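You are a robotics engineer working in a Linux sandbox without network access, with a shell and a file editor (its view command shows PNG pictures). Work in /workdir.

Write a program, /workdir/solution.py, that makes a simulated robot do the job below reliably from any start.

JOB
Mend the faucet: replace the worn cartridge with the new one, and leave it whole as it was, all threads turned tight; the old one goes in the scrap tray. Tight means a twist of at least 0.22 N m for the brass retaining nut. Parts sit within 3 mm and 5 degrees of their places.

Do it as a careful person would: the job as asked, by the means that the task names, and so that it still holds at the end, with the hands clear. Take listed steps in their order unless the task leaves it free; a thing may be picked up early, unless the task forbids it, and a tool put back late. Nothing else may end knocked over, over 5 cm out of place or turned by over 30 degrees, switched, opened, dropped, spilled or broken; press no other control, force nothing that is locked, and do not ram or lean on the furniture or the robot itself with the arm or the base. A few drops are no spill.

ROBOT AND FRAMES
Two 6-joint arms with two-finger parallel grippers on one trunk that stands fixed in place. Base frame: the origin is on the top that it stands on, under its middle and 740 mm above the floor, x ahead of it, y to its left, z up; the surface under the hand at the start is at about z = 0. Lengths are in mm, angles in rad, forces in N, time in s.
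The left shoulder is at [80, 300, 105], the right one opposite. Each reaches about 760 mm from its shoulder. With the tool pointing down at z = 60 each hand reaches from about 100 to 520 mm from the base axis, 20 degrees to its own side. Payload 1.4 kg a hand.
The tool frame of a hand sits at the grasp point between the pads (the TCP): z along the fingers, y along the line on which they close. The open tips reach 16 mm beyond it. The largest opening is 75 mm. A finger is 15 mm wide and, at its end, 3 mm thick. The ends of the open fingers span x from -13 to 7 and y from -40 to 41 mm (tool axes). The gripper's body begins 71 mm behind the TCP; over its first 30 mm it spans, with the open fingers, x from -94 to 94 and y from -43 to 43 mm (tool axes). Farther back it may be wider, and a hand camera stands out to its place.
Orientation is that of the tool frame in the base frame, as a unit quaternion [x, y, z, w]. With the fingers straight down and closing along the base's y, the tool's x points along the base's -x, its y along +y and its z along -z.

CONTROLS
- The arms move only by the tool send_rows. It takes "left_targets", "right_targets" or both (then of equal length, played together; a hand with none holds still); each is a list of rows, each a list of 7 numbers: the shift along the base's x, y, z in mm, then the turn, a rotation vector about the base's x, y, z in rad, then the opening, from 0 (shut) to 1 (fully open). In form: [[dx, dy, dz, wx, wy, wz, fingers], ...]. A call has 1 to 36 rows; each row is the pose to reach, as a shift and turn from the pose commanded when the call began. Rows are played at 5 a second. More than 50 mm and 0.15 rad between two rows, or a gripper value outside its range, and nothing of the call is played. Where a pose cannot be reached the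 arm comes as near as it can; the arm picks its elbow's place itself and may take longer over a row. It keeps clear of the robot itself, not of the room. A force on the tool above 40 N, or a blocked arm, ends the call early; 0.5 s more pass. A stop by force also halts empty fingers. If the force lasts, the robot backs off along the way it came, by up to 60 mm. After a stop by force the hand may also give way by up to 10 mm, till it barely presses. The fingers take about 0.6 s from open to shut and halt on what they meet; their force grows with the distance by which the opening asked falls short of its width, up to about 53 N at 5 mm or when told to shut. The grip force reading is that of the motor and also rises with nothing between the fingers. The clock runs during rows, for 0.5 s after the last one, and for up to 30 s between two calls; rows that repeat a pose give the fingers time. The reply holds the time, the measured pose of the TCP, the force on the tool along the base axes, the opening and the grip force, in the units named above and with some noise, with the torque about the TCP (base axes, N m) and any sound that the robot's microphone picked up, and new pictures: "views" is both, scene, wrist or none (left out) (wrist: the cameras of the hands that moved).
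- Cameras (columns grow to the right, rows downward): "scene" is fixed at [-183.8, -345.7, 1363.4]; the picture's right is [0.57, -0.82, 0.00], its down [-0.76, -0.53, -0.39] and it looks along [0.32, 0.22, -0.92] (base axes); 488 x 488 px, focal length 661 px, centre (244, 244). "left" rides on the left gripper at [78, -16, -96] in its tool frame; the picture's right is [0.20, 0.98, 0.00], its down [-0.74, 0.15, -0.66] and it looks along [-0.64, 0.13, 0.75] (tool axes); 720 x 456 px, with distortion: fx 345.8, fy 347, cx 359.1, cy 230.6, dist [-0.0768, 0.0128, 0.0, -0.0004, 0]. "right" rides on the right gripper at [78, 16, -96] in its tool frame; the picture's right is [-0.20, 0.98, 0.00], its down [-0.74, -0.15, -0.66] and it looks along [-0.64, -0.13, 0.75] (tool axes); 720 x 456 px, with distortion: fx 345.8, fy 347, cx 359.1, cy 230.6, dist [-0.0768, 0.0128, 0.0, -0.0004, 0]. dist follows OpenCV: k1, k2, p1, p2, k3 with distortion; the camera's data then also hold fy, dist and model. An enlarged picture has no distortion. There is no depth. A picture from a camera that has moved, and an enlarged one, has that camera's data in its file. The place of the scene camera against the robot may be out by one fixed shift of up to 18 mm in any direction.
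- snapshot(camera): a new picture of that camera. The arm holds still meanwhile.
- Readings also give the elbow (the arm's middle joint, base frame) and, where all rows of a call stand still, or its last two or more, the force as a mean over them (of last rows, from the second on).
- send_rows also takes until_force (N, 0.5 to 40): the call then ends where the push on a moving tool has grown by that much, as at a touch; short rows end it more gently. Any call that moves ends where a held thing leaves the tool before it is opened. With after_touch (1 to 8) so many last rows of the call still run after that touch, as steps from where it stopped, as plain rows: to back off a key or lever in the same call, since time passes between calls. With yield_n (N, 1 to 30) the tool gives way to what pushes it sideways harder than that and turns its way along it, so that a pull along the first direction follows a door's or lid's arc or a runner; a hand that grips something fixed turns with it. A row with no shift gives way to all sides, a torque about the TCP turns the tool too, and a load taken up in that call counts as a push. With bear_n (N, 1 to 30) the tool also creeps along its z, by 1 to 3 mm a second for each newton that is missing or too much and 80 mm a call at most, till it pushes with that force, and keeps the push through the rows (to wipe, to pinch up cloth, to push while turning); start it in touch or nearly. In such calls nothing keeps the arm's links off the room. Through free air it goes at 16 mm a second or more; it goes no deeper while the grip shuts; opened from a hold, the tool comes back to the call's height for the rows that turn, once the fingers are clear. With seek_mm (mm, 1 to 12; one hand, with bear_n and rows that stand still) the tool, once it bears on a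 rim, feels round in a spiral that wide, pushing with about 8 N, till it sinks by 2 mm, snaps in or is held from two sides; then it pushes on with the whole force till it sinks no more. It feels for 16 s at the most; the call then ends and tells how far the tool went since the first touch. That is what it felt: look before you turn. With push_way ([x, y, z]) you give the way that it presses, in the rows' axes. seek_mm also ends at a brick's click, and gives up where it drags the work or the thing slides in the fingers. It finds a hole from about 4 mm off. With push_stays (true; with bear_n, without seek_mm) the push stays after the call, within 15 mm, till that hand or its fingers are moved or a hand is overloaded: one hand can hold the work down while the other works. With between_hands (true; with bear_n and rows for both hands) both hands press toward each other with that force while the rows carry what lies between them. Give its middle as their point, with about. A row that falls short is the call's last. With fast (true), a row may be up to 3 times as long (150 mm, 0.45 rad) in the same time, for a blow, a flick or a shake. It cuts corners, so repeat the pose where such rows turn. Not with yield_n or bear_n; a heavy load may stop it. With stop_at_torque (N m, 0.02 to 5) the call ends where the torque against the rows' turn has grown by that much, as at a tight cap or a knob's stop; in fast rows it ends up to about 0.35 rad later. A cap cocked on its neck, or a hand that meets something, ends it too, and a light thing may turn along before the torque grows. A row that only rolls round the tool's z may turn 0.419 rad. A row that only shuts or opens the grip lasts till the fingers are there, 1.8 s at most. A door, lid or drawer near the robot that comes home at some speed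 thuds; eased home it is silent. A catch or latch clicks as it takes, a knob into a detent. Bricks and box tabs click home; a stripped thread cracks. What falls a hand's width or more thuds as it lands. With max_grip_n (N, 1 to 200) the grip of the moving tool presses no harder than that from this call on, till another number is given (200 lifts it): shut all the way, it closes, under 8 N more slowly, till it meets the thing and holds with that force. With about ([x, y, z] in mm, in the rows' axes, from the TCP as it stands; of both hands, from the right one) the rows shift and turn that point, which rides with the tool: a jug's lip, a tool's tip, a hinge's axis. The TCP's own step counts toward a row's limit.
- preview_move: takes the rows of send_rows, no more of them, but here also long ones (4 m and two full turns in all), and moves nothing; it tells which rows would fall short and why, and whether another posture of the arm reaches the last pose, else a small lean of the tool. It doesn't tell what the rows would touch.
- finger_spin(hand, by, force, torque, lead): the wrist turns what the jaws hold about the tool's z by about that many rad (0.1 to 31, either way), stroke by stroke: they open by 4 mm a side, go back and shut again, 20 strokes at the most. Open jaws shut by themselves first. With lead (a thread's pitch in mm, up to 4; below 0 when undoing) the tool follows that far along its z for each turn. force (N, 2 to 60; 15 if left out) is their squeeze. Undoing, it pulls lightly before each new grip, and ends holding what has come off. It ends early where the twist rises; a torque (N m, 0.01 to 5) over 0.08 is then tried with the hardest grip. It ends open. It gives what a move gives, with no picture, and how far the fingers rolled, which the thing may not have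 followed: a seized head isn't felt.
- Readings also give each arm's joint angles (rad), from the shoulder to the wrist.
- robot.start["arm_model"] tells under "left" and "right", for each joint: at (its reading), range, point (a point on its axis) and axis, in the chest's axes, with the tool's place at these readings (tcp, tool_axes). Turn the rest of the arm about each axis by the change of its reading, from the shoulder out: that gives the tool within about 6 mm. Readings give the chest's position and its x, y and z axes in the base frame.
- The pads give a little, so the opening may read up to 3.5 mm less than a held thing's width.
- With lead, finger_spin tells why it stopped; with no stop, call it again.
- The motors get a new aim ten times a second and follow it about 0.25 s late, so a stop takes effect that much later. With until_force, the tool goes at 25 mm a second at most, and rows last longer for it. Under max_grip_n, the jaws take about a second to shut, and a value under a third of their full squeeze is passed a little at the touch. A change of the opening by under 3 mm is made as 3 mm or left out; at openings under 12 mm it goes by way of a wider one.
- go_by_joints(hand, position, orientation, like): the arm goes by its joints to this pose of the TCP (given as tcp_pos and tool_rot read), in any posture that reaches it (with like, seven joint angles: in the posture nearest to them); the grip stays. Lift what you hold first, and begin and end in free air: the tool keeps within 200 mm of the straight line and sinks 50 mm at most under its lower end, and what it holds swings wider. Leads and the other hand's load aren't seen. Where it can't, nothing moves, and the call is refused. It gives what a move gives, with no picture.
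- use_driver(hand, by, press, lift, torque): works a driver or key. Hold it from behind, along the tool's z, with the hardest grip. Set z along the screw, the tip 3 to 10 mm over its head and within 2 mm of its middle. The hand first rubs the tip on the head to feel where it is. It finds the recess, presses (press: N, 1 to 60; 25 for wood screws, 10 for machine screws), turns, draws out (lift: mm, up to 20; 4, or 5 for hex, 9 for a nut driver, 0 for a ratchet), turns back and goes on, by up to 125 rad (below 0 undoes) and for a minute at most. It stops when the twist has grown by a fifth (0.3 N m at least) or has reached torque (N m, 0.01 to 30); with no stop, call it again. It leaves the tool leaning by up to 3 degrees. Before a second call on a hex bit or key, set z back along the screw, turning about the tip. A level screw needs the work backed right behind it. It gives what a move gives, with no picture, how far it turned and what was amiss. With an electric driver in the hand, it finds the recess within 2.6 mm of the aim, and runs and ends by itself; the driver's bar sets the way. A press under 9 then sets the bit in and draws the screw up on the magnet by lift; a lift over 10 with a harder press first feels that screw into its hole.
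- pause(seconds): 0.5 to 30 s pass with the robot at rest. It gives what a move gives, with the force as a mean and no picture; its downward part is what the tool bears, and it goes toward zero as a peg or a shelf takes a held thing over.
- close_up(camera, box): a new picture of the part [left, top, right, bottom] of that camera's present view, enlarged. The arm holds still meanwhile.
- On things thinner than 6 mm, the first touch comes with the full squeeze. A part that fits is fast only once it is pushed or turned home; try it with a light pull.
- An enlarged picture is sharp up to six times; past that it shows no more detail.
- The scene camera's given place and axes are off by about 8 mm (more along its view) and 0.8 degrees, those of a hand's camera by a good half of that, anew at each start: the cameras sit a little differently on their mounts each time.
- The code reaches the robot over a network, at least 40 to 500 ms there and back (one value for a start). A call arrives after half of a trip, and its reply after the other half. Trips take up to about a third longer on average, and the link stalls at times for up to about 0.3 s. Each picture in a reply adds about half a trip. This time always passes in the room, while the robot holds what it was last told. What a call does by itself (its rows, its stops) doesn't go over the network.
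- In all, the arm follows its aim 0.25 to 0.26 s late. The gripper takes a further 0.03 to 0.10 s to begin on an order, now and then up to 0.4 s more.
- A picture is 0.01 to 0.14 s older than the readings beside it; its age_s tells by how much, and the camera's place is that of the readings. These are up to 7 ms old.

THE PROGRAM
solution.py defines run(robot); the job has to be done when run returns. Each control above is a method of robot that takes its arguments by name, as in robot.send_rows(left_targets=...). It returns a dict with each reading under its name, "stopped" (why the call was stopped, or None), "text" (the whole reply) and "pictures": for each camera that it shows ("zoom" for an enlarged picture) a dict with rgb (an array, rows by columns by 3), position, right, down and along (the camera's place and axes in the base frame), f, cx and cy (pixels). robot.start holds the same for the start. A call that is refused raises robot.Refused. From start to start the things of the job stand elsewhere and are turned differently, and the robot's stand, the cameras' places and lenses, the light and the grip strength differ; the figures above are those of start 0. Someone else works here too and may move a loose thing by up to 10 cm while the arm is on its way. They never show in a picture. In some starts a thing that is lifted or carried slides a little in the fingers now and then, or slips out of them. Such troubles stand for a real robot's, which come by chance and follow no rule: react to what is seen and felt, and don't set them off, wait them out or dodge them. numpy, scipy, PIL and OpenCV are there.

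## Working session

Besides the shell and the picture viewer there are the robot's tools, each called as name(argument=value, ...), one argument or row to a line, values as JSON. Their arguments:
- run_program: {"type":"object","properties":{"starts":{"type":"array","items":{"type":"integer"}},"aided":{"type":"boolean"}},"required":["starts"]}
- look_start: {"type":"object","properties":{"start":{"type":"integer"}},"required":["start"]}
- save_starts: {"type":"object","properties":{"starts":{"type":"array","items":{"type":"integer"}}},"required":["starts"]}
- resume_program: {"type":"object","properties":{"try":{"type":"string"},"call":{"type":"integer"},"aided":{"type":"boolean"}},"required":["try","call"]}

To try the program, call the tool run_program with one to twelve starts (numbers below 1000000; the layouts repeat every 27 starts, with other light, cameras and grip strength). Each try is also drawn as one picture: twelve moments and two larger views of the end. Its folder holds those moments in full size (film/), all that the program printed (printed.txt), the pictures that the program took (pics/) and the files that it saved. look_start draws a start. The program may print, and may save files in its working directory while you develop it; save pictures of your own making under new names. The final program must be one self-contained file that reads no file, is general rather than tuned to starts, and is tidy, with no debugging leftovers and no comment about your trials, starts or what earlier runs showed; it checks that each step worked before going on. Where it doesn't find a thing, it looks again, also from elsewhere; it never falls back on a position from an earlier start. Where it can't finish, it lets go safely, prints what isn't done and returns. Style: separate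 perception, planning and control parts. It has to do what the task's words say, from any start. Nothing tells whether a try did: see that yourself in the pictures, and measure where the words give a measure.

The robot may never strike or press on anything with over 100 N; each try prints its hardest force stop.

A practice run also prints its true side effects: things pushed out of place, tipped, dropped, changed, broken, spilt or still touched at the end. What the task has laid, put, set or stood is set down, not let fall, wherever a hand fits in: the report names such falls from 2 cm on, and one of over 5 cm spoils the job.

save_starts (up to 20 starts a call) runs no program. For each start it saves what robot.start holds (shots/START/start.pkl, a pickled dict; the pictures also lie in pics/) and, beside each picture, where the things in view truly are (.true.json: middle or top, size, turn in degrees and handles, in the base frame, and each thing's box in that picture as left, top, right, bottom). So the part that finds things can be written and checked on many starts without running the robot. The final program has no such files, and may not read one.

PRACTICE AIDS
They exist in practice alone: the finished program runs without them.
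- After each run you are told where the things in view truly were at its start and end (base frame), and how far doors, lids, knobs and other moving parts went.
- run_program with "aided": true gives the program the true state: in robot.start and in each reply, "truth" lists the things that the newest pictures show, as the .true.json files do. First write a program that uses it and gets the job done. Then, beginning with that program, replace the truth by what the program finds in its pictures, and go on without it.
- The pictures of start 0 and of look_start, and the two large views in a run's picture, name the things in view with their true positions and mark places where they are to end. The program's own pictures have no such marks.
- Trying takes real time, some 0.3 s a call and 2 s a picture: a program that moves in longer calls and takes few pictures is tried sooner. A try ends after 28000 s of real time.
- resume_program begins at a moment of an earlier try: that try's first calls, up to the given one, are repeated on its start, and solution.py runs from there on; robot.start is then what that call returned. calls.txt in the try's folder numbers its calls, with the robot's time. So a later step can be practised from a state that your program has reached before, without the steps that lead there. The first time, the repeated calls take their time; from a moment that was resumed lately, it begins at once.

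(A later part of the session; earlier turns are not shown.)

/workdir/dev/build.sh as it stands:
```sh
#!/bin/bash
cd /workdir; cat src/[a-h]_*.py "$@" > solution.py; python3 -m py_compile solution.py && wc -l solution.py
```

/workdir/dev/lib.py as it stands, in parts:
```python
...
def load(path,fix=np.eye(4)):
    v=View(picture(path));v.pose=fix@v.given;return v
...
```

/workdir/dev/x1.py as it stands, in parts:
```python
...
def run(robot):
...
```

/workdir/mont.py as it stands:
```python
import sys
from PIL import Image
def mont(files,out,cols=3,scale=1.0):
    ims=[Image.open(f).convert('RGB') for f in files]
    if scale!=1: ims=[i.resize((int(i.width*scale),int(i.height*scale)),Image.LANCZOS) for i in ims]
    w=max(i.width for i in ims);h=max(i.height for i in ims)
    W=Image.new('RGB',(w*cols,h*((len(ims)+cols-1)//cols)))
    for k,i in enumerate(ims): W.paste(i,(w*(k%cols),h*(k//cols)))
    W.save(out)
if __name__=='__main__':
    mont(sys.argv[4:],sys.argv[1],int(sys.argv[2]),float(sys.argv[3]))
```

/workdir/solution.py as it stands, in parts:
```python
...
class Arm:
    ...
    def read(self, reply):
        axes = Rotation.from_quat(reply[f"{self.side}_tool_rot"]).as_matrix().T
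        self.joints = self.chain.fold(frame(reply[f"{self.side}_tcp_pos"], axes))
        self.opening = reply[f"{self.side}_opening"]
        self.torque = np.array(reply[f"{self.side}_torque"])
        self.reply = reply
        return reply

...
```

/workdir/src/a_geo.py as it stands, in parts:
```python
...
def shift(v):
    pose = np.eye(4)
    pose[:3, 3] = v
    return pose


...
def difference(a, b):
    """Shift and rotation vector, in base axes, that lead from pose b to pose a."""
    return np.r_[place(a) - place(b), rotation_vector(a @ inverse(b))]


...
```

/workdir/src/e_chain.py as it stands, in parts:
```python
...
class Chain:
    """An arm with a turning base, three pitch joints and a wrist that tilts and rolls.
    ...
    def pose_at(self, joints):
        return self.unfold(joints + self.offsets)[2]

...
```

run_program(
  starts=[0,1,3,6,8,9,13,18,21,23,25,26],
  aided=true,
)

```text
start 0: the program crashed; ended at 6 s after 3 calls; force stops 0; side effects: none; picture: runs/022_start0/film.png
truly, at the start (base frame, mm): old kitchen faucet middle [222.0, -81.0, 64.0], turned -83.0 degrees; new cartridge middle [321.0, -406.0, 38.0], turned -43.0 degrees; chrome dome middle [191.0, -158.0, 129.0], turned -83.0 degrees; faucet lever middle [158.0, -162.0, 155.0], turned -83.0 degrees; faucet scrap top [295.0, 271.0, 4.0], turned -125.0 degrees; scrap tray middle [295.0, 271.0, 15.0], turned -125.0 degrees; spare part board middle [281.0, -294.0, 8.0], turned -99.0 degrees; leaflet middle [551.0, 87.0, 133.0], turned -89.0 degrees; work light cord middle [819.0, -386.0, 52.0]
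truly, at the end (base frame, mm): old kitchen faucet middle [222.0, -81.0, 64.0], turned -83.0 degrees; new cartridge middle [321.0, -406.0, 38.0], turned -43.0 degrees; chrome dome middle [191.0, -158.0, 129.0], turned -83.0 degrees; faucet lever middle [158.0, -162.0, 155.0], turned -83.0 degrees; faucet scrap top [295.0, 271.0, 4.0], turned -125.0 degrees; scrap tray middle [295.0, 271.0, 15.0], turned -125.0 degrees; leaflet middle [551.0, 87.0, 133.0], turned -89.0 degrees; spare part board middle [281.0, -294.0, 8.0], turned -99.0 degrees
Traceback (most recent call last):
  File "solution.py", line 589, in run
    A.play(w);A.read(robot.snapshot(camera=h));rec(A,'survey')
              ~~~~~~^^^^^^^^^^^^^^^^^^^^^^^^^^
  File "solution.py", line 544, in read
    axes = Rotation.from_quat(reply[f"{self.side}_tool_rot"]).as_matrix().T
                              ~~~~~^^^^^^^^^^^^^^^^^^^^^^^^^
KeyError: 'right_tool_rot'

start 1: the program crashed; ended at 7 s after 3 calls; force stops 0; side effects: none; picture: runs/022_start1/film.png
truly, at the start (base frame, mm): old kitchen faucet middle [229.0, 94.0, 64.0], turned -138.0 degrees; new cartridge middle [336.0, -241.0, 38.0], turned 95.0 degrees; chrome dome middle [148.0, 76.0, 129.0], turned -138.0 degrees; faucet lever middle [126.0, 101.0, 155.0], turned -138.0 degrees; faucet scrap top [344.0, 377.0, 4.0], turned -103.0 degrees; scrap tray middle [344.0, 377.0, 15.0], turned -103.0 degrees; spare part board middle [268.0, -138.0, 8.0], turned -87.0 degrees; leaflet middle [554.0, 85.0, 133.0], turned -91.0 degrees; work light cord middle [819.0, -236.0, 52.0]
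truly, at the end (base frame, mm): old kitchen faucet middle [229.0, 94.0, 64.0], turned -138.0 degrees; new cartridge middle [336.0, -241.0, 38.0], turned 95.0 degrees; chrome dome middle [148.0, 76.0, 129.0], turned -138.0 degrees; faucet lever middle [126.0, 101.0, 155.0], turned -138.0 degrees; faucet scrap top [344.0, 377.0, 4.0], turned -103.0 degrees; scrap tray middle [344.0, 377.0, 15.0], turned -103.0 degrees; leaflet middle [554.0, 85.0, 133.0], turned -91.0 degrees; spare part board middle [268.0, -138.0, 8.0], turned -87.0 degrees
Traceback (most recent call last):
  File "solution.py", line 589, in run
    A.play(w);A.read(robot.snapshot(camera=h));rec(A,'survey')
              ~~~~~~^^^^^^^^^^^^^^^^^^^^^^^^^^
  File "solution.py", line 544, in read
    axes = Rotation.from_quat(reply[f"{self.side}_tool_rot"]).as_matrix().T
                              ~~~~~^^^^^^^^^^^^^^^^^^^^^^^^^
KeyError: 'right_tool_rot'

start 3: the program crashed; ended at 6 s after 3 calls; force stops 0; side effects: none; picture: runs/022_start3/film.png
truly, at the start (base frame, mm): old kitchen faucet middle [302.0, -64.0, 64.0], turned -113.0 degrees; new cartridge middle [387.0, -229.0, 17.0], turned -4.0 degrees; chrome dome middle [237.0, -115.0, 129.0], turned -113.0 degrees; faucet lever middle [206.0, -102.0, 155.0], turned -113.0 degrees; faucet scrap top [339.0, 250.0, 4.0], turned -81.0 degrees; scrap tray middle [339.0, 250.0, 15.0], turned -81.0 degrees; spare part board middle [326.0, -325.0, 8.0], turned -110.0 degrees; leaflet middle [551.0, -83.0, 133.0], turned -90.0 degrees; work light cord middle [819.0, -436.0, 52.0]
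truly, at the end (base frame, mm): old kitchen faucet middle [302.0, -64.0, 64.0], turned -113.0 degrees; new cartridge middle [387.0, -229.0, 17.0], turned -4.0 degrees; chrome dome middle [237.0, -115.0, 129.0], turned -113.0 degrees; faucet lever middle [206.0, -102.0, 155.0], turned -113.0 degrees; faucet scrap top [339.0, 250.0, 4.0], turned -81.0 degrees; scrap tray middle [339.0, 250.0, 15.0], turned -81.0 degrees; spare part board middle [326.0, -325.0, 8.0], turned -110.0 degrees; leaflet middle [551.0, -83.0, 133.0], turned -90.0 degrees
Traceback (most recent call last):
  File "solution.py", line 589, in run
    A.play(w);A.read(robot.snapshot(camera=h));rec(A,'survey')
              ~~~~~~^^^^^^^^^^^^^^^^^^^^^^^^^^
  File "solution.py", line 544, in read
    axes = Rotation.from_quat(reply[f"{self.side}_tool_rot"]).as_matrix().T
                              ~~~~~^^^^^^^^^^^^^^^^^^^^^^^^^
KeyError: 'right_tool_rot'

start 6: the program crashed; ended at 6 s after 3 calls; force stops 0; side effects: none; picture: runs/022_start6/film.png
truly, at the start (base frame, mm): old kitchen faucet middle [223.0, -13.0, 64.0], turned -115.0 degrees; new cartridge middle [266.0, -473.0, 17.0], turned 12.0 degrees; chrome dome middle [156.0, -62.0, 129.0], turned -115.0 degrees; faucet lever middle [126.0, -47.0, 155.0], turned -115.0 degrees; faucet scrap top [251.0, 237.0, 4.0], turned -64.0 degrees; leaflet middle [497.0, -223.0, 133.0], turned -92.0 degrees; scrap tray middle [251.0, 237.0, 15.0], turned -64.0 degrees; spare part board middle [263.0, -369.0, 8.0], turned -78.0 degrees
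truly, at the end (base frame, mm): old kitchen faucet middle [223.0, -13.0, 64.0], turned -115.0 degrees; new cartridge middle [266.0, -473.0, 17.0], turned 12.0 degrees; faucet lever middle [126.0, -47.0, 155.0], turned -115.0 degrees; scrap tray middle [251.0, 237.0, 15.0], turned -64.0 degrees; spare part board middle [263.0, -369.0, 8.0], turned -78.0 degrees; leaflet middle [497.0, -223.0, 133.0], turned -92.0 degrees
Traceback (most recent call last):
  File "solution.py", line 589, in run
    A.play(w);A.read(robot.snapshot(camera=h));rec(A,'survey')
              ~~~~~~^^^^^^^^^^^^^^^^^^^^^^^^^^
  File "solution.py", line 544, in read
    axes = Rotation.from_quat(reply[f"{self.side}_tool_rot"]).as_matrix().T
                              ~~~~~^^^^^^^^^^^^^^^^^^^^^^^^^
KeyError: 'right_tool_rot'

start 8: the program crashed; ended at 7 s after 3 calls; force stops 0; side effects: none; picture: runs/022_start8/film.png
truly, at the start (base frame, mm): old kitchen faucet middle [280.0, 68.0, 64.0], turned -128.0 degrees; new cartridge middle [273.0, -197.0, 38.0], turned -149.0 degrees; chrome dome middle [204.0, 36.0, 129.0], turned -128.0 degrees; faucet lever middle [178.0, 57.0, 155.0], turned -128.0 degrees; faucet scrap top [316.0, 354.0, 4.0], turned -104.0 degrees; spare part board middle [349.0, -323.0, 8.0], turned -80.0 degrees; scrap tray middle [316.0, 354.0, 15.0], turned -104.0 degrees; leaflet middle [554.0, -19.0, 133.0], turned -89.0 degrees; work light cord middle [819.0, -386.0, 52.0]
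truly, at the end (base frame, mm): old kitchen faucet middle [280.0, 68.0, 64.0], turned -128.0 degrees; new cartridge middle [273.0, -197.0, 38.0], turned -149.0 degrees; chrome dome middle [204.0, 36.0, 129.0], turned -128.0 degrees; faucet lever middle [178.0, 57.0, 155.0], turned -128.0 degrees; faucet scrap top [316.0, 354.0, 4.0], turned -104.0 degrees; scrap tray middle [316.0, 354.0, 15.0], turned -104.0 degrees; spare part board middle [349.0, -323.0, 8.0], turned -80.0 degrees; leaflet middle [554.0, -19.0, 133.0], turned -89.0 degrees
Traceback (most recent call last):
  File "solution.py", line 589, in run
    A.play(w);A.read(robot.snapshot(camera=h));rec(A,'survey')
              ~~~~~~^^^^^^^^^^^^^^^^^^^^^^^^^^
  File "solution.py", line 544, in read
    axes = Rotation.from_quat(reply[f"{self.side}_tool_rot"]).as_matrix().T
                              ~~~~~^^^^^^^^^^^^^^^^^^^^^^^^^
KeyError: 'right_tool_rot'

start 9: the program crashed; ended at 6 s after 3 calls; force stops 0; side effects: none; picture: runs/022_start9/film.png
truly, at the start (base frame, mm): old kitchen faucet middle [261.0, -147.0, 64.0], turned -108.0 degrees; new cartridge middle [440.0, -350.0, 17.0], turned 98.0 degrees; chrome dome middle [201.0, -204.0, 129.0], turned -108.0 degrees; faucet lever middle [169.0, -194.0, 155.0], turned -108.0 degrees; faucet scrap top [262.0, 251.0, 4.0], turned -73.0 degrees; spare part board middle [339.0, -394.0, 8.0], turned -80.0 degrees; scrap tray middle [262.0, 251.0, 15.0], turned -73.0 degrees; leaflet middle [544.0, -9.0, 133.0], turned -87.0 degrees; work light cord middle [819.0, -436.0, 52.0]
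truly, at the end (base frame, mm): old kitchen faucet middle [261.0, -147.0, 64.0], turned -108.0 degrees; new cartridge middle [440.0, -350.0, 17.0], turned 98.0 degrees; chrome dome middle [201.0, -204.0, 129.0], turned -108.0 degrees; faucet lever middle [169.0, -194.0, 155.0], turned -108.0 degrees; faucet scrap top [262.0, 251.0, 4.0], turned -73.0 degrees; scrap tray middle [262.0, 251.0, 15.0], turned -73.0 degrees; spare part board middle [339.0, -394.0, 8.0], turned -80.0 degrees; leaflet middle [544.0, -9.0, 133.0], turned -87.0 degrees
Traceback (most recent call last):
  File "solution.py", line 589, in run
    A.play(w);A.read(robot.snapshot(camera=h));rec(A,'survey')
              ~~~~~~^^^^^^^^^^^^^^^^^^^^^^^^^^
  File "solution.py", line 544, in read
    axes = Rotation.from_quat(reply[f"{self.side}_tool_rot"]).as_matrix().T
                              ~~~~~^^^^^^^^^^^^^^^^^^^^^^^^^
KeyError: 'right_tool_rot'

start 13: the program crashed; ended at 6 s after 3 calls; force stops 0; side effects: none; picture: runs/022_start13/film.png
truly, at the start (base frame, mm): old kitchen faucet middle [230.0, -99.0, 64.0], turned -105.0 degrees; new cartridge middle [334.0, -361.0, 38.0], turned -154.0 degrees; chrome dome middle [172.0, -158.0, 129.0], turned -105.0 degrees; faucet lever middle [140.0, -150.0, 155.0], turned -105.0 degrees; faucet scrap top [372.0, 187.0, 4.0], turned -103.0 degrees; scrap tray middle [372.0, 187.0, 15.0], turned -103.0 degrees; leaflet middle [545.0, -157.0, 133.0], turned -90.0 degrees; spare part board middle [325.0, -475.0, 8.0], turned -56.0 degrees
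truly, at the end (base frame, mm): old kitchen faucet middle [230.0, -99.0, 64.0], turned -105.0 degrees; new cartridge middle [334.0, -361.0, 38.0], turned -154.0 degrees; chrome dome middle [172.0, -158.0, 129.0], turned -105.0 degrees; faucet lever middle [140.0, -150.0, 155.0], turned -105.0 degrees; faucet scrap top [372.0, 187.0, 4.0], turned -103.0 degrees; scrap tray middle [372.0, 187.0, 15.0], turned -103.0 degrees; spare part board middle [325.0, -475.0, 8.0], turned -56.0 degrees
Traceback (most recent call last):
  File "solution.py", line 589, in run
    A.play(w);A.read(robot.snapshot(camera=h));rec(A,'survey')
              ~~~~~~^^^^^^^^^^^^^^^^^^^^^^^^^^
  File "solution.py", line 544, in read
    axes = Rotation.from_quat(reply[f"{self.side}_tool_rot"]).as_matrix().T
                              ~~~~~^^^^^^^^^^^^^^^^^^^^^^^^^
KeyError: 'right_tool_rot'

start 18: the program crashed; ended at 6 s after 3 calls; force stops 0; side effects: none; picture: runs/022_start18/film.png
truly, at the start (base frame, mm): old kitchen faucet middle [213.0, 73.0, 64.0], turned -141.0 degrees; new cartridge middle [321.0, -342.0, 38.0], turned -115.0 degrees; chrome dome middle [132.0, 59.0, 129.0], turned -141.0 degrees; faucet lever middle [111.0, 85.0, 155.0], turned -141.0 degrees; scrap tray middle [334.0, 329.0, 15.0], turned -68.0 degrees; spare part board middle [266.0, -227.0, 8.0], turned -63.0 degrees; leaflet middle [489.0, 16.0, 133.0], turned -88.0 degrees; work light cord middle [769.0, -386.0, 52.0]
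truly, at the end (base frame, mm): old kitchen faucet middle [213.0, 73.0, 64.0], turned -141.0 degrees; new cartridge middle [321.0, -342.0, 38.0], turned -115.0 degrees; chrome dome middle [132.0, 59.0, 129.0], turned -141.0 degrees; faucet lever middle [111.0, 85.0, 155.0], turned -141.0 degrees; scrap tray middle [334.0, 329.0, 15.0], turned -68.0 degrees; leaflet middle [489.0, 16.0, 133.0], turned -88.0 degrees; spare part board middle [266.0, -227.0, 8.0], turned -63.0 degrees
Traceback (most recent call last):
  File "solution.py", line 589, in run
    A.play(w);A.read(robot.snapshot(camera=h));rec(A,'survey')
              ~~~~~~^^^^^^^^^^^^^^^^^^^^^^^^^^
  File "solution.py", line 544, in read
    axes = Rotation.from_quat(reply[f"{self.side}_tool_rot"]).as_matrix().T
                              ~~~~~^^^^^^^^^^^^^^^^^^^^^^^^^
KeyError: 'right_tool_rot'

start 21: the program crashed; ended at 7 s after 3 calls; force stops 0; side effects: none; picture: runs/022_start21/film.png
truly, at the start (base frame, mm): old kitchen faucet middle [274.0, 99.0, 64.0], turned -73.0 degrees; new cartridge middle [276.0, -134.0, 38.0], turned 91.0 degrees; chrome dome middle [257.0, 18.0, 129.0], turned -73.0 degrees; faucet lever middle [225.0, 8.0, 155.0], turned -73.0 degrees; faucet scrap top [275.0, 415.0, 4.0], turned -90.0 degrees; scrap tray middle [275.0, 415.0, 15.0], turned -90.0 degrees; leaflet middle [510.0, 100.0, 133.0], turned -90.0 degrees; spare part board middle [210.0, -183.0, 8.0], turned -80.0 degrees; work light cord middle [769.0, -286.0, 52.0]
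truly, at the end (base frame, mm): old kitchen faucet middle [274.0, 99.0, 64.0], turned -73.0 degrees; new cartridge middle [276.0, -134.0, 38.0], turned 91.0 degrees; chrome dome middle [257.0, 18.0, 129.0], turned -73.0 degrees; faucet lever middle [225.0, 8.0, 155.0], turned -73.0 degrees; faucet scrap top [275.0, 415.0, 4.0], turned -90.0 degrees; scrap tray middle [275.0, 415.0, 15.0], turned -90.0 degrees; leaflet middle [510.0, 100.0, 133.0], turned -90.0 degrees; spare part board middle [210.0, -183.0, 8.0], turned -80.0 degrees
Traceback (most recent call last):
  File "solution.py", line 589, in run
    A.play(w);A.read(robot.snapshot(camera=h));rec(A,'survey')
              ~~~~~~^^^^^^^^^^^^^^^^^^^^^^^^^^
  File "solution.py", line 544, in read
    axes = Rotation.from_quat(reply[f"{self.side}_tool_rot"]).as_matrix().T
                              ~~~~~^^^^^^^^^^^^^^^^^^^^^^^^^
KeyError: 'right_tool_rot'

start 23: the program crashed; ended at 7 s after 3 calls; force stops 0; side effects: none; picture: runs/022_start23/film.png
truly, at the start (base frame, mm): old kitchen faucet middle [227.0, -51.0, 64.0], turned -132.0 degrees; new cartridge middle [247.0, -396.0, 38.0], turned 161.0 degrees; chrome dome middle [148.0, -78.0, 129.0], turned -132.0 degrees; faucet lever middle [123.0, -55.0, 155.0], turned -132.0 degrees; faucet scrap top [354.0, 206.0, 4.0], turned -124.0 degrees; scrap tray middle [354.0, 206.0, 15.0], turned -124.0 degrees; spare part board middle [290.0, -351.0, 8.0], turned -112.0 degrees; leaflet middle [501.0, -130.0, 133.0], turned -91.0 degrees
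truly, at the end (base frame, mm): old kitchen faucet middle [227.0, -51.0, 64.0], turned -132.0 degrees; new cartridge middle [247.0, -396.0, 38.0], turned 161.0 degrees; chrome dome middle [148.0, -78.0, 129.0], turned -132.0 degrees; faucet lever middle [123.0, -55.0, 155.0], turned -132.0 degrees; faucet scrap top [354.0, 206.0, 4.0], turned -124.0 degrees; scrap tray middle [354.0, 206.0, 15.0], turned -124.0 degrees; spare part board middle [290.0, -351.0, 8.0], turned -112.0 degrees; leaflet middle [501.0, -130.0, 133.0], turned -91.0 degrees
Traceback (most recent call last):
  File "solution.py", line 589, in run
    A.play(w);A.read(robot.snapshot(camera=h));rec(A,'survey')
              ~~~~~~^^^^^^^^^^^^^^^^^^^^^^^^^^
  File "solution.py", line 544, in read
    axes = Rotation.from_quat(reply[f"{self.side}_tool_rot"]).as_matrix().T
                              ~~~~~^^^^^^^^^^^^^^^^^^^^^^^^^
KeyError: 'right_tool_rot'

start 25: the program crashed; ended at 6 s after 3 calls; force stops 0; side effects: none; picture: runs/022_start25/film.png
truly, at the start (base frame, mm): old kitchen faucet middle [212.0, -27.0, 64.0], turned -96.0 degrees; new cartridge middle [285.0, -442.0, 38.0], turned 9.0 degrees; chrome dome middle [164.0, -95.0, 129.0], turned -96.0 degrees; faucet lever middle [131.0, -91.0, 155.0], turned -96.0 degrees; faucet scrap top [386.0, 213.0, 4.0], turned -118.0 degrees; scrap tray middle [386.0, 213.0, 15.0], turned -118.0 degrees; spare part board middle [292.0, -370.0, 8.0], turned -106.0 degrees; leaflet middle [545.0, -163.0, 133.0], turned -91.0 degrees; work light cord middle [819.0, -436.0, 52.0]
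truly, at the end (base frame, mm): old kitchen faucet middle [212.0, -27.0, 64.0], turned -96.0 degrees; new cartridge middle [285.0, -442.0, 38.0], turned 9.0 degrees; chrome dome middle [164.0, -95.0, 129.0], turned -96.0 degrees; faucet lever middle [131.0, -91.0, 155.0], turned -96.0 degrees; faucet scrap top [386.0, 213.0, 4.0], turned -118.0 degrees; scrap tray middle [386.0, 213.0, 15.0], turned -118.0 degrees; spare part board middle [292.0, -370.0, 8.0], turned -106.0 degrees
Traceback (most recent call last):
  File "solution.py", line 589, in run
    A.play(w);A.read(robot.snapshot(camera=h));rec(A,'survey')
              ~~~~~~^^^^^^^^^^^^^^^^^^^^^^^^^^
  File "solution.py", line 544, in read
    axes = Rotation.from_quat(reply[f"{self.side}_tool_rot"]).as_matrix().T
                              ~~~~~^^^^^^^^^^^^^^^^^^^^^^^^^
KeyError: 'right_tool_rot'

start 26: the program crashed; ended at 6 s after 3 calls; force stops 0; side effects: none; picture: runs/022_start26/film.png
truly, at the start (base frame, mm): old kitchen faucet middle [336.0, -65.0, 64.0], turned -83.0 degrees; new cartridge middle [378.0, -305.0, 50.0], turned 112.0 degrees; chrome dome middle [304.0, -141.0, 129.0], turned -83.0 degrees; faucet lever middle [271.0, -145.0, 155.0], turned -83.0 degrees; faucet scrap top [257.0, 296.0, 4.0], turned -110.0 degrees; spare part board middle [389.0, -272.0, 8.0], turned -115.0 degrees; scrap tray middle [257.0, 296.0, 15.0], turned -110.0 degrees; leaflet middle [560.0, 50.0, 133.0], turned -90.0 degrees; work light cord middle [819.0, -336.0, 52.0]
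truly, at the end (base frame, mm): old kitchen faucet middle [336.0, -65.0, 64.0], turned -83.0 degrees; new cartridge middle [378.0, -305.0, 50.0], turned 112.0 degrees; chrome dome middle [304.0, -141.0, 129.0], turned -83.0 degrees; faucet lever middle [271.0, -145.0, 155.0], turned -83.0 degrees; faucet scrap top [257.0, 296.0, 4.0], turned -110.0 degrees; scrap tray middle [257.0, 296.0, 15.0], turned -110.0 degrees; leaflet middle [560.0, 50.0, 133.0], turned -90.0 degrees; spare part board middle [389.0, -272.0, 8.0], turned -115.0 degrees
Traceback (most recent call last):
  File "solution.py", line 589, in run
    A.play(w);A.read(robot.snapshot(camera=h));rec(A,'survey')
              ~~~~~~^^^^^^^^^^^^^^^^^^^^^^^^^^
  File "solution.py", line 544, in read
    axes = Rotation.from_quat(reply[f"{self.side}_tool_rot"]).as_matrix().T
                              ~~~~~^^^^^^^^^^^^^^^^^^^^^^^^^
KeyError: 'right_tool_rot'
```

```bash
cd /workdir; sed -i 's/A.play(w);A.read(robot.snapshot(camera=h));rec(A,.survey.)/A.play(w);S=robot.snapshot(camera=h);rec(A,"survey",snap={a:b for a,b in S.items() if a!="pictures"})/' dev/x1.py
cat > dev/mock0.py <<'E'
exec(open('/workdir/solution.py').read())
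import pickle
class R:
    start=pickle.load(open('/workdir/shots/0/start.pkl','rb'))
    def __getattr__(s,n): return lambda **k: dict(s.start)
import os;os.chdir('/tmp');run(R());print('ok')
E
dev/build.sh dev/x1.py; python3 dev/mock0.py; rm -rf runs/022*
```

```text
608 solution.py
ok
```

run_program(
  starts=[0,1,3,6,8,9,13,18,21,23,25,26],
  aided=true,
)

```text
start 0: the program ran to its end; ended at 79 s after 51 calls; force stops 0; side effects: none; picture: runs/023_start0/film.png
truly, at the start (base frame, mm): old kitchen faucet middle [222.0, -81.0, 64.0], turned -83.0 degrees; new cartridge middle [321.0, -406.0, 38.0], turned -43.0 degrees; chrome dome middle [191.0, -158.0, 129.0], turned -83.0 degrees; faucet lever middle [158.0, -162.0, 155.0], turned -83.0 degrees; faucet scrap top [295.0, 271.0, 4.0], turned -125.0 degrees; scrap tray middle [295.0, 271.0, 15.0], turned -125.0 degrees; spare part board middle [281.0, -294.0, 8.0], turned -99.0 degrees; leaflet middle [551.0, 87.0, 133.0], turned -89.0 degrees; work light cord middle [819.0, -386.0, 52.0]
truly, at the end (base frame, mm): old kitchen faucet middle [222.0, -81.0, 64.0], turned -83.0 degrees; new cartridge middle [321.0, -406.0, 38.0], turned -43.0 degrees; chrome dome middle [191.0, -158.0, 129.0], turned -83.0 degrees; faucet lever middle [158.0, -162.0, 155.0], turned -83.0 degrees; faucet scrap top [295.0, 271.0, 4.0], turned -125.0 degrees; spare part board middle [281.0, -294.0, 8.0], turned -99.0 degrees; scrap tray middle [295.0, 271.0, 15.0], turned -125.0 degrees; leaflet middle [551.0, 87.0, 133.0], turned -89.0 degrees

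start 1: the program ran to its end; ended at 81 s after 51 calls; force stops 0; side effects: none; picture: runs/023_start1/film.png
truly, at the start (base frame, mm): old kitchen faucet middle [229.0, 94.0, 64.0], turned -138.0 degrees; new cartridge middle [336.0, -241.0, 38.0], turned 95.0 degrees; chrome dome middle [148.0, 76.0, 129.0], turned -138.0 degrees; faucet lever middle [126.0, 101.0, 155.0], turned -138.0 degrees; faucet scrap top [344.0, 377.0, 4.0], turned -103.0 degrees; scrap tray middle [344.0, 377.0, 15.0], turned -103.0 degrees; spare part board middle [268.0, -138.0, 8.0], turned -87.0 degrees; leaflet middle [554.0, 85.0, 133.0], turned -91.0 degrees; work light cord middle [819.0, -236.0, 52.0]
truly, at the end (base frame, mm): old kitchen faucet middle [229.0, 94.0, 64.0], turned -138.0 degrees; new cartridge middle [336.0, -241.0, 38.0], turned 95.0 degrees; chrome dome middle [148.0, 76.0, 129.0], turned -138.0 degrees; faucet lever middle [126.0, 101.0, 155.0], turned -138.0 degrees; spare part board middle [268.0, -138.0, 8.0], turned -87.0 degrees; scrap tray middle [344.0, 377.0, 15.0], turned -103.0 degrees; leaflet middle [554.0, 85.0, 133.0], turned -91.0 degrees

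start 3: the program ran to its end; ended at 76 s after 51 calls; force stops 0; side effects: none; picture: runs/023_start3/film.png
truly, at the start (base frame, mm): old kitchen faucet middle [302.0, -64.0, 64.0], turned -113.0 degrees; new cartridge middle [387.0, -229.0, 17.0], turned -4.0 degrees; chrome dome middle [237.0, -115.0, 129.0], turned -113.0 degrees; faucet lever middle [206.0, -102.0, 155.0], turned -113.0 degrees; faucet scrap top [339.0, 250.0, 4.0], turned -81.0 degrees; scrap tray middle [339.0, 250.0, 15.0], turned -81.0 degrees; spare part board middle [326.0, -325.0, 8.0], turned -110.0 degrees; leaflet middle [551.0, -83.0, 133.0], turned -90.0 degrees; work light cord middle [819.0, -436.0, 52.0]
truly, at the end (base frame, mm): old kitchen faucet middle [302.0, -64.0, 64.0], turned -113.0 degrees; new cartridge middle [387.0, -229.0, 17.0], turned -4.0 degrees; chrome dome middle [237.0, -115.0, 129.0], turned -113.0 degrees; faucet lever middle [206.0, -102.0, 155.0], turned -113.0 degrees; faucet scrap top [339.0, 250.0, 4.0], turned -81.0 degrees; spare part board middle [326.0, -325.0, 8.0], turned -110.0 degrees; scrap tray middle [339.0, 250.0, 15.0], turned -81.0 degrees; leaflet middle [551.0, -83.0, 133.0], turned -90.0 degrees

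start 6: the program ran to its end; ended at 75 s after 51 calls; force stops 0; side effects: none; picture: runs/023_start6/film.png
truly, at the start (base frame, mm): old kitchen faucet middle [223.0, -13.0, 64.0], turned -115.0 degrees; new cartridge middle [266.0, -473.0, 17.0], turned 12.0 degrees; chrome dome middle [156.0, -62.0, 129.0], turned -115.0 degrees; faucet lever middle [126.0, -47.0, 155.0], turned -115.0 degrees; faucet scrap top [251.0, 237.0, 4.0], turned -64.0 degrees; leaflet middle [497.0, -223.0, 133.0], turned -92.0 degrees; scrap tray middle [251.0, 237.0, 15.0], turned -64.0 degrees; spare part board middle [263.0, -369.0, 8.0], turned -78.0 degrees
truly, at the end (base frame, mm): old kitchen faucet middle [223.0, -13.0, 64.0], turned -115.0 degrees; new cartridge middle [266.0, -473.0, 17.0], turned 12.0 degrees; chrome dome middle [156.0, -62.0, 129.0], turned -115.0 degrees; faucet lever middle [126.0, -47.0, 155.0], turned -115.0 degrees; faucet scrap top [251.0, 237.0, 4.0], turned -64.0 degrees; leaflet middle [497.0, -223.0, 133.0], turned -92.0 degrees; spare part board middle [263.0, -369.0, 8.0], turned -78.0 degrees; scrap tray middle [251.0, 237.0, 15.0], turned -64.0 degrees

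start 8: the program ran to its end; ended at 93 s after 51 calls; force stops 0; side effects: none; picture: runs/023_start8/film.png
truly, at the start (base frame, mm): old kitchen faucet middle [280.0, 68.0, 64.0], turned -128.0 degrees; new cartridge middle [273.0, -197.0, 38.0], turned -149.0 degrees; chrome dome middle [204.0, 36.0, 129.0], turned -128.0 degrees; faucet lever middle [178.0, 57.0, 155.0], turned -128.0 degrees; faucet scrap top [316.0, 354.0, 4.0], turned -104.0 degrees; spare part board middle [349.0, -323.0, 8.0], turned -80.0 degrees; scrap tray middle [316.0, 354.0, 15.0], turned -104.0 degrees; leaflet middle [554.0, -19.0, 133.0], turned -89.0 degrees; work light cord middle [819.0, -386.0, 52.0]
truly, at the end (base frame, mm): old kitchen faucet middle [280.0, 68.0, 64.0], turned -128.0 degrees; new cartridge middle [273.0, -197.0, 38.0], turned -149.0 degrees; chrome dome middle [204.0, 36.0, 129.0], turned -128.0 degrees; faucet lever middle [178.0, 57.0, 155.0], turned -128.0 degrees; faucet scrap top [316.0, 354.0, 4.0], turned -104.0 degrees; scrap tray middle [316.0, 354.0, 15.0], turned -104.0 degrees; spare part board middle [349.0, -323.0, 8.0], turned -80.0 degrees; leaflet middle [554.0, -19.0, 133.0], turned -89.0 degrees

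start 9: the program ran to its end; ended at 84 s after 51 calls; force stops 0; side effects: none; picture: runs/023_start9/film.png
truly, at the start (base frame, mm): old kitchen faucet middle [261.0, -147.0, 64.0], turned -108.0 degrees; new cartridge middle [440.0, -350.0, 17.0], turned 98.0 degrees; chrome dome middle [201.0, -204.0, 129.0], turned -108.0 degrees; faucet lever middle [169.0, -194.0, 155.0], turned -108.0 degrees; faucet scrap top [262.0, 251.0, 4.0], turned -73.0 degrees; spare part board middle [339.0, -394.0, 8.0], turned -80.0 degrees; scrap tray middle [262.0, 251.0, 15.0], turned -73.0 degrees; leaflet middle [544.0, -9.0, 133.0], turned -87.0 degrees; work light cord middle [819.0, -436.0, 52.0]
truly, at the end (base frame, mm): old kitchen faucet middle [261.0, -147.0, 64.0], turned -108.0 degrees; new cartridge middle [440.0, -350.0, 17.0], turned 98.0 degrees; chrome dome middle [201.0, -204.0, 129.0], turned -108.0 degrees; faucet lever middle [169.0, -194.0, 155.0], turned -108.0 degrees; faucet scrap top [262.0, 251.0, 4.0], turned -73.0 degrees; scrap tray middle [262.0, 251.0, 15.0], turned -73.0 degrees; spare part board middle [339.0, -394.0, 8.0], turned -80.0 degrees; leaflet middle [544.0, -9.0, 133.0], turned -87.0 degrees

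start 13: the program ran to its end; ended at 82 s after 51 calls; force stops 0; side effects: none; picture: runs/023_start13/film.png
truly, at the start (base frame, mm): old kitchen faucet middle [230.0, -99.0, 64.0], turned -105.0 degrees; new cartridge middle [334.0, -361.0, 38.0], turned -154.0 degrees; chrome dome middle [172.0, -158.0, 129.0], turned -105.0 degrees; faucet lever middle [140.0, -150.0, 155.0], turned -105.0 degrees; faucet scrap top [372.0, 187.0, 4.0], turned -103.0 degrees; scrap tray middle [372.0, 187.0, 15.0], turned -103.0 degrees; leaflet middle [545.0, -157.0, 133.0], turned -90.0 degrees; spare part board middle [325.0, -475.0, 8.0], turned -56.0 degrees
truly, at the end (base frame, mm): old kitchen faucet middle [230.0, -99.0, 64.0], turned -105.0 degrees; new cartridge middle [334.0, -361.0, 38.0], turned -154.0 degrees; chrome dome middle [172.0, -158.0, 129.0], turned -105.0 degrees; faucet lever middle [140.0, -150.0, 155.0], turned -105.0 degrees; faucet scrap top [372.0, 187.0, 4.0], turned -103.0 degrees; leaflet middle [545.0, -157.0, 133.0], turned -90.0 degrees; scrap tray middle [372.0, 187.0, 15.0], turned -103.0 degrees; spare part board middle [325.0, -475.0, 8.0], turned -56.0 degrees

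start 18: the program ran to its end; ended at 82 s after 51 calls; force stops 0; side effects: none; picture: runs/023_start18/film.png
truly, at the start (base frame, mm): old kitchen faucet middle [213.0, 73.0, 64.0], turned -141.0 degrees; new cartridge middle [321.0, -342.0, 38.0], turned -115.0 degrees; chrome dome middle [132.0, 59.0, 129.0], turned -141.0 degrees; faucet lever middle [111.0, 85.0, 155.0], turned -141.0 degrees; scrap tray middle [334.0, 329.0, 15.0], turned -68.0 degrees; spare part board middle [266.0, -227.0, 8.0], turned -63.0 degrees; leaflet middle [489.0, 16.0, 133.0], turned -88.0 degrees; work light cord middle [769.0, -386.0, 52.0]
truly, at the end (base frame, mm): old kitchen faucet middle [213.0, 73.0, 64.0], turned -141.0 degrees; new cartridge middle [321.0, -342.0, 38.0], turned -115.0 degrees; chrome dome middle [132.0, 59.0, 129.0], turned -141.0 degrees; faucet lever middle [111.0, 85.0, 155.0], turned -141.0 degrees; faucet scrap top [334.0, 329.0, 4.0], turned -68.0 degrees; spare part board middle [266.0, -227.0, 8.0], turned -63.0 degrees; scrap tray middle [334.0, 329.0, 15.0], turned -68.0 degrees; leaflet middle [489.0, 16.0, 133.0], turned -88.0 degrees

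start 21: the program ran to its end; ended at 96 s after 51 calls; force stops 0; side effects: none; picture: runs/023_start21/film.png
truly, at the start (base frame, mm): old kitchen faucet middle [274.0, 99.0, 64.0], turned -73.0 degrees; new cartridge middle [276.0, -134.0, 38.0], turned 91.0 degrees; chrome dome middle [257.0, 18.0, 129.0], turned -73.0 degrees; faucet lever middle [225.0, 8.0, 155.0], turned -73.0 degrees; faucet scrap top [275.0, 415.0, 4.0], turned -90.0 degrees; scrap tray middle [275.0, 415.0, 15.0], turned -90.0 degrees; leaflet middle [510.0, 100.0, 133.0], turned -90.0 degrees; spare part board middle [210.0, -183.0, 8.0], turned -80.0 degrees; work light cord middle [769.0, -286.0, 52.0]
truly, at the end (base frame, mm): old kitchen faucet middle [274.0, 99.0, 64.0], turned -73.0 degrees; new cartridge middle [276.0, -134.0, 38.0], turned 91.0 degrees; chrome dome middle [257.0, 18.0, 129.0], turned -73.0 degrees; faucet lever middle [225.0, 8.0, 155.0], turned -73.0 degrees; faucet scrap top [275.0, 415.0, 4.0], turned -90.0 degrees; scrap tray middle [275.0, 415.0, 15.0], turned -90.0 degrees; spare part board middle [210.0, -183.0, 8.0], turned -80.0 degrees; leaflet middle [510.0, 100.0, 133.0], turned -90.0 degrees

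start 23: the program ran to its end; ended at 82 s after 51 calls; force stops 0; side effects: none; picture: runs/023_start23/film.png
truly, at the start (base frame, mm): old kitchen faucet middle [227.0, -51.0, 64.0], turned -132.0 degrees; new cartridge middle [247.0, -396.0, 38.0], turned 161.0 degrees; chrome dome middle [148.0, -78.0, 129.0], turned -132.0 degrees; faucet lever middle [123.0, -55.0, 155.0], turned -132.0 degrees; faucet scrap top [354.0, 206.0, 4.0], turned -124.0 degrees; scrap tray middle [354.0, 206.0, 15.0], turned -124.0 degrees; spare part board middle [290.0, -351.0, 8.0], turned -112.0 degrees; leaflet middle [501.0, -130.0, 133.0], turned -91.0 degrees
truly, at the end (base frame, mm): old kitchen faucet middle [227.0, -51.0, 64.0], turned -132.0 degrees; new cartridge middle [247.0, -396.0, 38.0], turned 161.0 degrees; chrome dome middle [148.0, -78.0, 129.0], turned -132.0 degrees; faucet lever middle [123.0, -55.0, 155.0], turned -132.0 degrees; faucet scrap top [354.0, 206.0, 4.0], turned -124.0 degrees; leaflet middle [501.0, -130.0, 133.0], turned -91.0 degrees; spare part board middle [290.0, -351.0, 8.0], turned -112.0 degrees; scrap tray middle [354.0, 206.0, 15.0], turned -124.0 degrees

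start 25: the program ran to its end; ended at 83 s after 51 calls; force stops 0; side effects: none; picture: runs/023_start25/film.png
truly, at the start (base frame, mm): old kitchen faucet middle [212.0, -27.0, 64.0], turned -96.0 degrees; new cartridge middle [285.0, -442.0, 38.0], turned 9.0 degrees; chrome dome middle [164.0, -95.0, 129.0], turned -96.0 degrees; faucet lever middle [131.0, -91.0, 155.0], turned -96.0 degrees; faucet scrap top [386.0, 213.0, 4.0], turned -118.0 degrees; scrap tray middle [386.0, 213.0, 15.0], turned -118.0 degrees; spare part board middle [292.0, -370.0, 8.0], turned -106.0 degrees; leaflet middle [545.0, -163.0, 133.0], turned -91.0 degrees; work light cord middle [819.0, -436.0, 52.0]
truly, at the end (base frame, mm): old kitchen faucet middle [212.0, -27.0, 64.0], turned -96.0 degrees; new cartridge middle [285.0, -442.0, 38.0], turned 9.0 degrees; chrome dome middle [164.0, -95.0, 129.0], turned -96.0 degrees; faucet lever middle [131.0, -91.0, 155.0], turned -96.0 degrees; faucet scrap top [386.0, 213.0, 4.0], turned -118.0 degrees; spare part board middle [292.0, -370.0, 8.0], turned -106.0 degrees; leaflet middle [545.0, -163.0, 133.0], turned -91.0 degrees; scrap tray middle [386.0, 213.0, 15.0], turned -118.0 degrees

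start 26: the program ran to its end; ended at 75 s after 51 calls; force stops 0; side effects: none; picture: runs/023_start26/film.png
truly, at the start (base frame, mm): old kitchen faucet middle [336.0, -65.0, 64.0], turned -83.0 degrees; new cartridge middle [378.0, -305.0, 50.0], turned 112.0 degrees; chrome dome middle [304.0, -141.0, 129.0], turned -83.0 degrees; faucet lever middle [271.0, -145.0, 155.0], turned -83.0 degrees; faucet scrap top [257.0, 296.0, 4.0], turned -110.0 degrees; spare part board middle [389.0, -272.0, 8.0], turned -115.0 degrees; scrap tray middle [257.0, 296.0, 15.0], turned -110.0 degrees; leaflet middle [560.0, 50.0, 133.0], turned -90.0 degrees; work light cord middle [819.0, -336.0, 52.0]
truly, at the end (base frame, mm): old kitchen faucet middle [336.0, -65.0, 64.0], turned -83.0 degrees; new cartridge middle [378.0, -305.0, 50.0], turned 112.0 degrees; chrome dome middle [304.0, -141.0, 129.0], turned -83.0 degrees; faucet lever middle [271.0, -145.0, 155.0], turned -83.0 degrees; faucet scrap top [257.0, 296.0, 4.0], turned -110.0 degrees; spare part board middle [389.0, -272.0, 8.0], turned -115.0 degrees; scrap tray middle [257.0, 296.0, 15.0], turned -110.0 degrees; leaflet middle [560.0, 50.0, 133.0], turned -90.0 degrees
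```

```bash
cd /workdir; cat > dev/t13.py <<'E'
exec(open('/workdir/dev/lib.py').read())
c=Chain(start(0)['arm_model']['right'],shift([0,0,105]))
R={}
for d in sorted(glob.glob('runs/023_*')):
    L=pickle.load(open(d+'/log.pkl','rb'));rows=[]
    for l in L:
        if l['tag'] in('settle','pause'): R.setdefault((l['mode'],l['tag']),[]).append((d,(l['q']-l['target'])*1e3,l['e']*1e3,difference(c.pose_at(l['q']),c.pose_at(l['target']))))
    print(d[8:],'gbj',(L[-1]['q']-L[-1]['target'])*1e3,'e',L[-1]['e']*1e3, 'dith',np.mean([r[1] for r in R[2,'pause'] if r[0]==d],0))
for k,v in sorted(R.items()):
    r=np.array([x[1] for x in v]);e=np.array([x[2] for x in v]);ds=np.array([x[0] for x in v]);p=np.array([x[3] for x in v])
    print(k,'mean',r.mean(0),'std',r.std(0),'signed',(r*np.sign(e)).mean(0),'xyz',p[:,:3].mean(0),p[:,:3].std(0))
print([l for l in L if 'snap' in l][0]['snap'])
E
python3 dev/t13.py; rm -f v.png;  python3 mont.py v.png 5 0.42 $(for s in 0 6 18; do ls runs/023_start$s/pics/*[tf].png runs/023_start$s/pics/*t.png| sort -u | grep -v /000; done)
```

```text
_start0 gbj [-5.21 -6.7   8.28 16.04 -5.77 -8.53] e [ 22.07  42.25 -22.2  -20.09   5.01  21.5 ] dith [1.19 0.3  4.83 1.4  0.49 0.62]
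_start1 gbj [ -4.69 -11.03  12.59   8.56  -2.04  -5.81] e [ 21.27  42.76 -22.92 -19.65   4.9   20.7 ] dith [-0.04  1.18  1.34  1.45  1.53  0.58]
_start13 gbj [-4.79 -7.99 11.54 10.54 -3.31 -9.69] e [ 19.38  43.82 -22.52 -20.82   4.54  18.85] dith [ 0.12 -3.14  6.45 -4.86  0.74  0.39]
_start18 gbj [-6.23 -8.92 11.67 10.73 -6.16 -9.51] e [ 23.12  41.65 -20.71 -20.99   5.49  22.46] dith [-1.26  0.12  1.79  2.84  0.97 -0.54]
_start21 gbj [ -4.17 -11.63  14.96   6.78  -2.18  -7.19] e [ 18.53  44.06 -21.52 -21.93   4.18  18.02] dith [-1.05  0.6   1.95  1.25  0.35  0.47]
_start23 gbj [-3.07 -7.69  7.82 15.7  -2.88 -6.56] e [ 21.78  42.66 -22.93 -19.44   4.83  21.24] dith [-0.44  3.09 -1.5   2.4  -0.32  1.32]
_start25 gbj [-5.37 -9.79 15.27 10.14 -5.09 -8.53] e [ 20.78  42.97 -23.18 -19.37   4.64  20.26] dith [-0.45 -1.09  3.08 -0.55  0.97  1.21]
_start26 gbj [-5.71 -9.13 12.92  9.68 -6.08 -6.7 ] e [ 23.22  41.92 -21.66 -20.05   5.38  22.59] dith [0.71 1.1  1.17 3.19 0.62 0.06]
_start3 gbj [-6.09 -8.06 10.84  6.9  -4.68 -9.36] e [ 20.74  42.99 -23.33 -19.27   4.61  20.23] dith [-1.46  0.21  0.59  0.68  0.57 -1.06]
_start6 gbj [-8.56 -8.72 14.04  8.62 -5.78 -9.62] e [ 20.05  43.31 -22.63 -20.3    4.54  19.54] dith [-0.81  1.72  2.32 -0.51  0.79  1.88]
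_start8 gbj [ -4.82 -10.4   13.58   6.4   -4.85  -3.97] e [ 23.18  41.93 -21.77 -19.99   5.33  22.56] dith [-1.24  3.32 -0.77  0.83 -0.07 -1.14]
_start9 gbj [-3.72 -8.6  10.99 13.39 -4.75 -6.99] e [ 23.43  41.59 -20.99 -20.58   5.5   22.78] dith [-0.35  3.16  0.48 -0.03  0.76  2.42]
(0, 'pause') mean [-0.57  1.05  3.13 -0.82 -0.28  0.59] std [2.58 3.03 4.23 4.29 3.29 3.42] signed [-0.43 -1.07 -0.67 -2.61 -1.04 -0.74] xyz [-0.19 -0.16 -1.04] [0.92 0.56 0.76]
(0, 'settle') mean [-0.84  1.04  3.16 -0.72 -0.37  0.69] std [2.72 3.33 4.55 4.56 3.38 3.17] signed [-0.72 -1.24 -1.19 -2.84 -1.02 -0.67] xyz [-0.2  -0.22 -1.06] [0.91 0.56 0.76]
(1, 'pause') mean [-0.28 -0.26  3.09 -0.93  0.63  0.38] std [2.35 4.28 5.11 4.75 2.54 3.81] signed [-1.08 -2.99 -3.55 -3.68 -1.04 -2.01] xyz [-0.25 -0.27 -0.7 ] [0.76 0.76 0.75]
(1, 'settle') mean [-0.32 -0.23  3.19 -0.89  0.53  0.23] std [2.64 4.4  5.28 4.79 2.72 3.79] signed [-1.24 -3.1  -3.66 -3.61 -1.34 -2.15] xyz [-0.27 -0.28 -0.74] [0.76 0.8  0.75]
(2, 'pause') mean [-0.42  0.88  1.81  0.67  0.62  0.52] std [1.75 2.46 3.14 3.18 1.65 2.12] signed [-0.49 -0.14 -0.3  -1.29 -0.43 -0.11] xyz [-0.3  -0.31 -0.69] [0.63 0.46 0.47]
(2, 'settle') mean [-0.34  0.84  1.94  0.63  0.66  0.71] std [1.76 2.56 3.17 3.21 1.62 2.09] signed [-0.57 -0.13 -0.28 -1.27 -0.55 -0.2 ] xyz [-0.32 -0.29 -0.71] [0.62 0.49 0.46]
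(3, 'pause') mean [-0.84  1.12  2.84 -0.21  0.51 -0.16] std [1.69 2.25 3.33 3.15 1.78 2.08] signed [-1.03  0.03  0.02 -0.49 -0.52  0.36] xyz [-0.19 -0.4  -1.  ] [0.55 0.41 0.55]
(3, 'settle') mean [-0.76  1.21  2.9  -0.19  0.5  -0.2 ] std [1.81 2.37 3.53 3.13 1.84 2.16] signed [-1.02 -0.01 -0.1  -0.54 -0.38  0.3 ] xyz [-0.2  -0.39 -1.04] [0.55 0.44 0.59]
{'stopped': None, 'text': 'taken', 'taken': '', 'truth': [{'name': 'old kitchen faucet', 'centre': [261.0, -147.0, 64.0], 'size': [245.0, 180.0, 127.0], 'yaw': -108.0, 'tilt': 0, 'foot_top_z': [0.0, 127.0]}, {'name': 'new cartridge', 'centre': [440.0, -350.0, 17.0], 'size': [34.0, 34.0, 79.0], 'yaw': 98.0, 'tilt': 90, 'foot_top_z': [0.0, 34.0]}, {'name': 'chrome dome', 'centre': [201.0, -204.0, 129.0], 'size': [50.0, 50.0, 28.0], 'yaw': -108.0, 'tilt': 0, 'foot_top_z': [115.0, 143.0]}, {'name': 'faucet lever', 'centre': [169.0, -194.0, 155.0], 'size': [36.0, 103.0, 23.0], 'yaw': -108.0, 'tilt': 0, 'foot_top_z': [144.0, 167.0]}, {'name': 'faucet scrap', 'top': [262.0, 251.0, 4.0], 'size': [104.0, 144.0], 'yaw': -73.0}, {'name': 'scrap tray', 'centre': [262.0, 251.0, 15.0], 'size': [110.0, 150.0, 30.0], 'yaw': -73.0, 'tilt': 0, 'foot_top_z': [0.0, 30.0]}, {'name': 'spare part board', 'centre': [339.0, -394.0, 8.0], 'size': [90.0, 90.0, 15.0], 'yaw': -80.0, 'tilt': 0, 'foot_top_z': [0.0, 15.0]}, {'name': 'leaflet', 'centre': [544.0, -9.0, 133.0], 'size': [420.0, 193.0, 265.0], 'yaw': -87.0, 'tilt': 0, 'foot_top_z': [0.0, 265.0]}]}
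```

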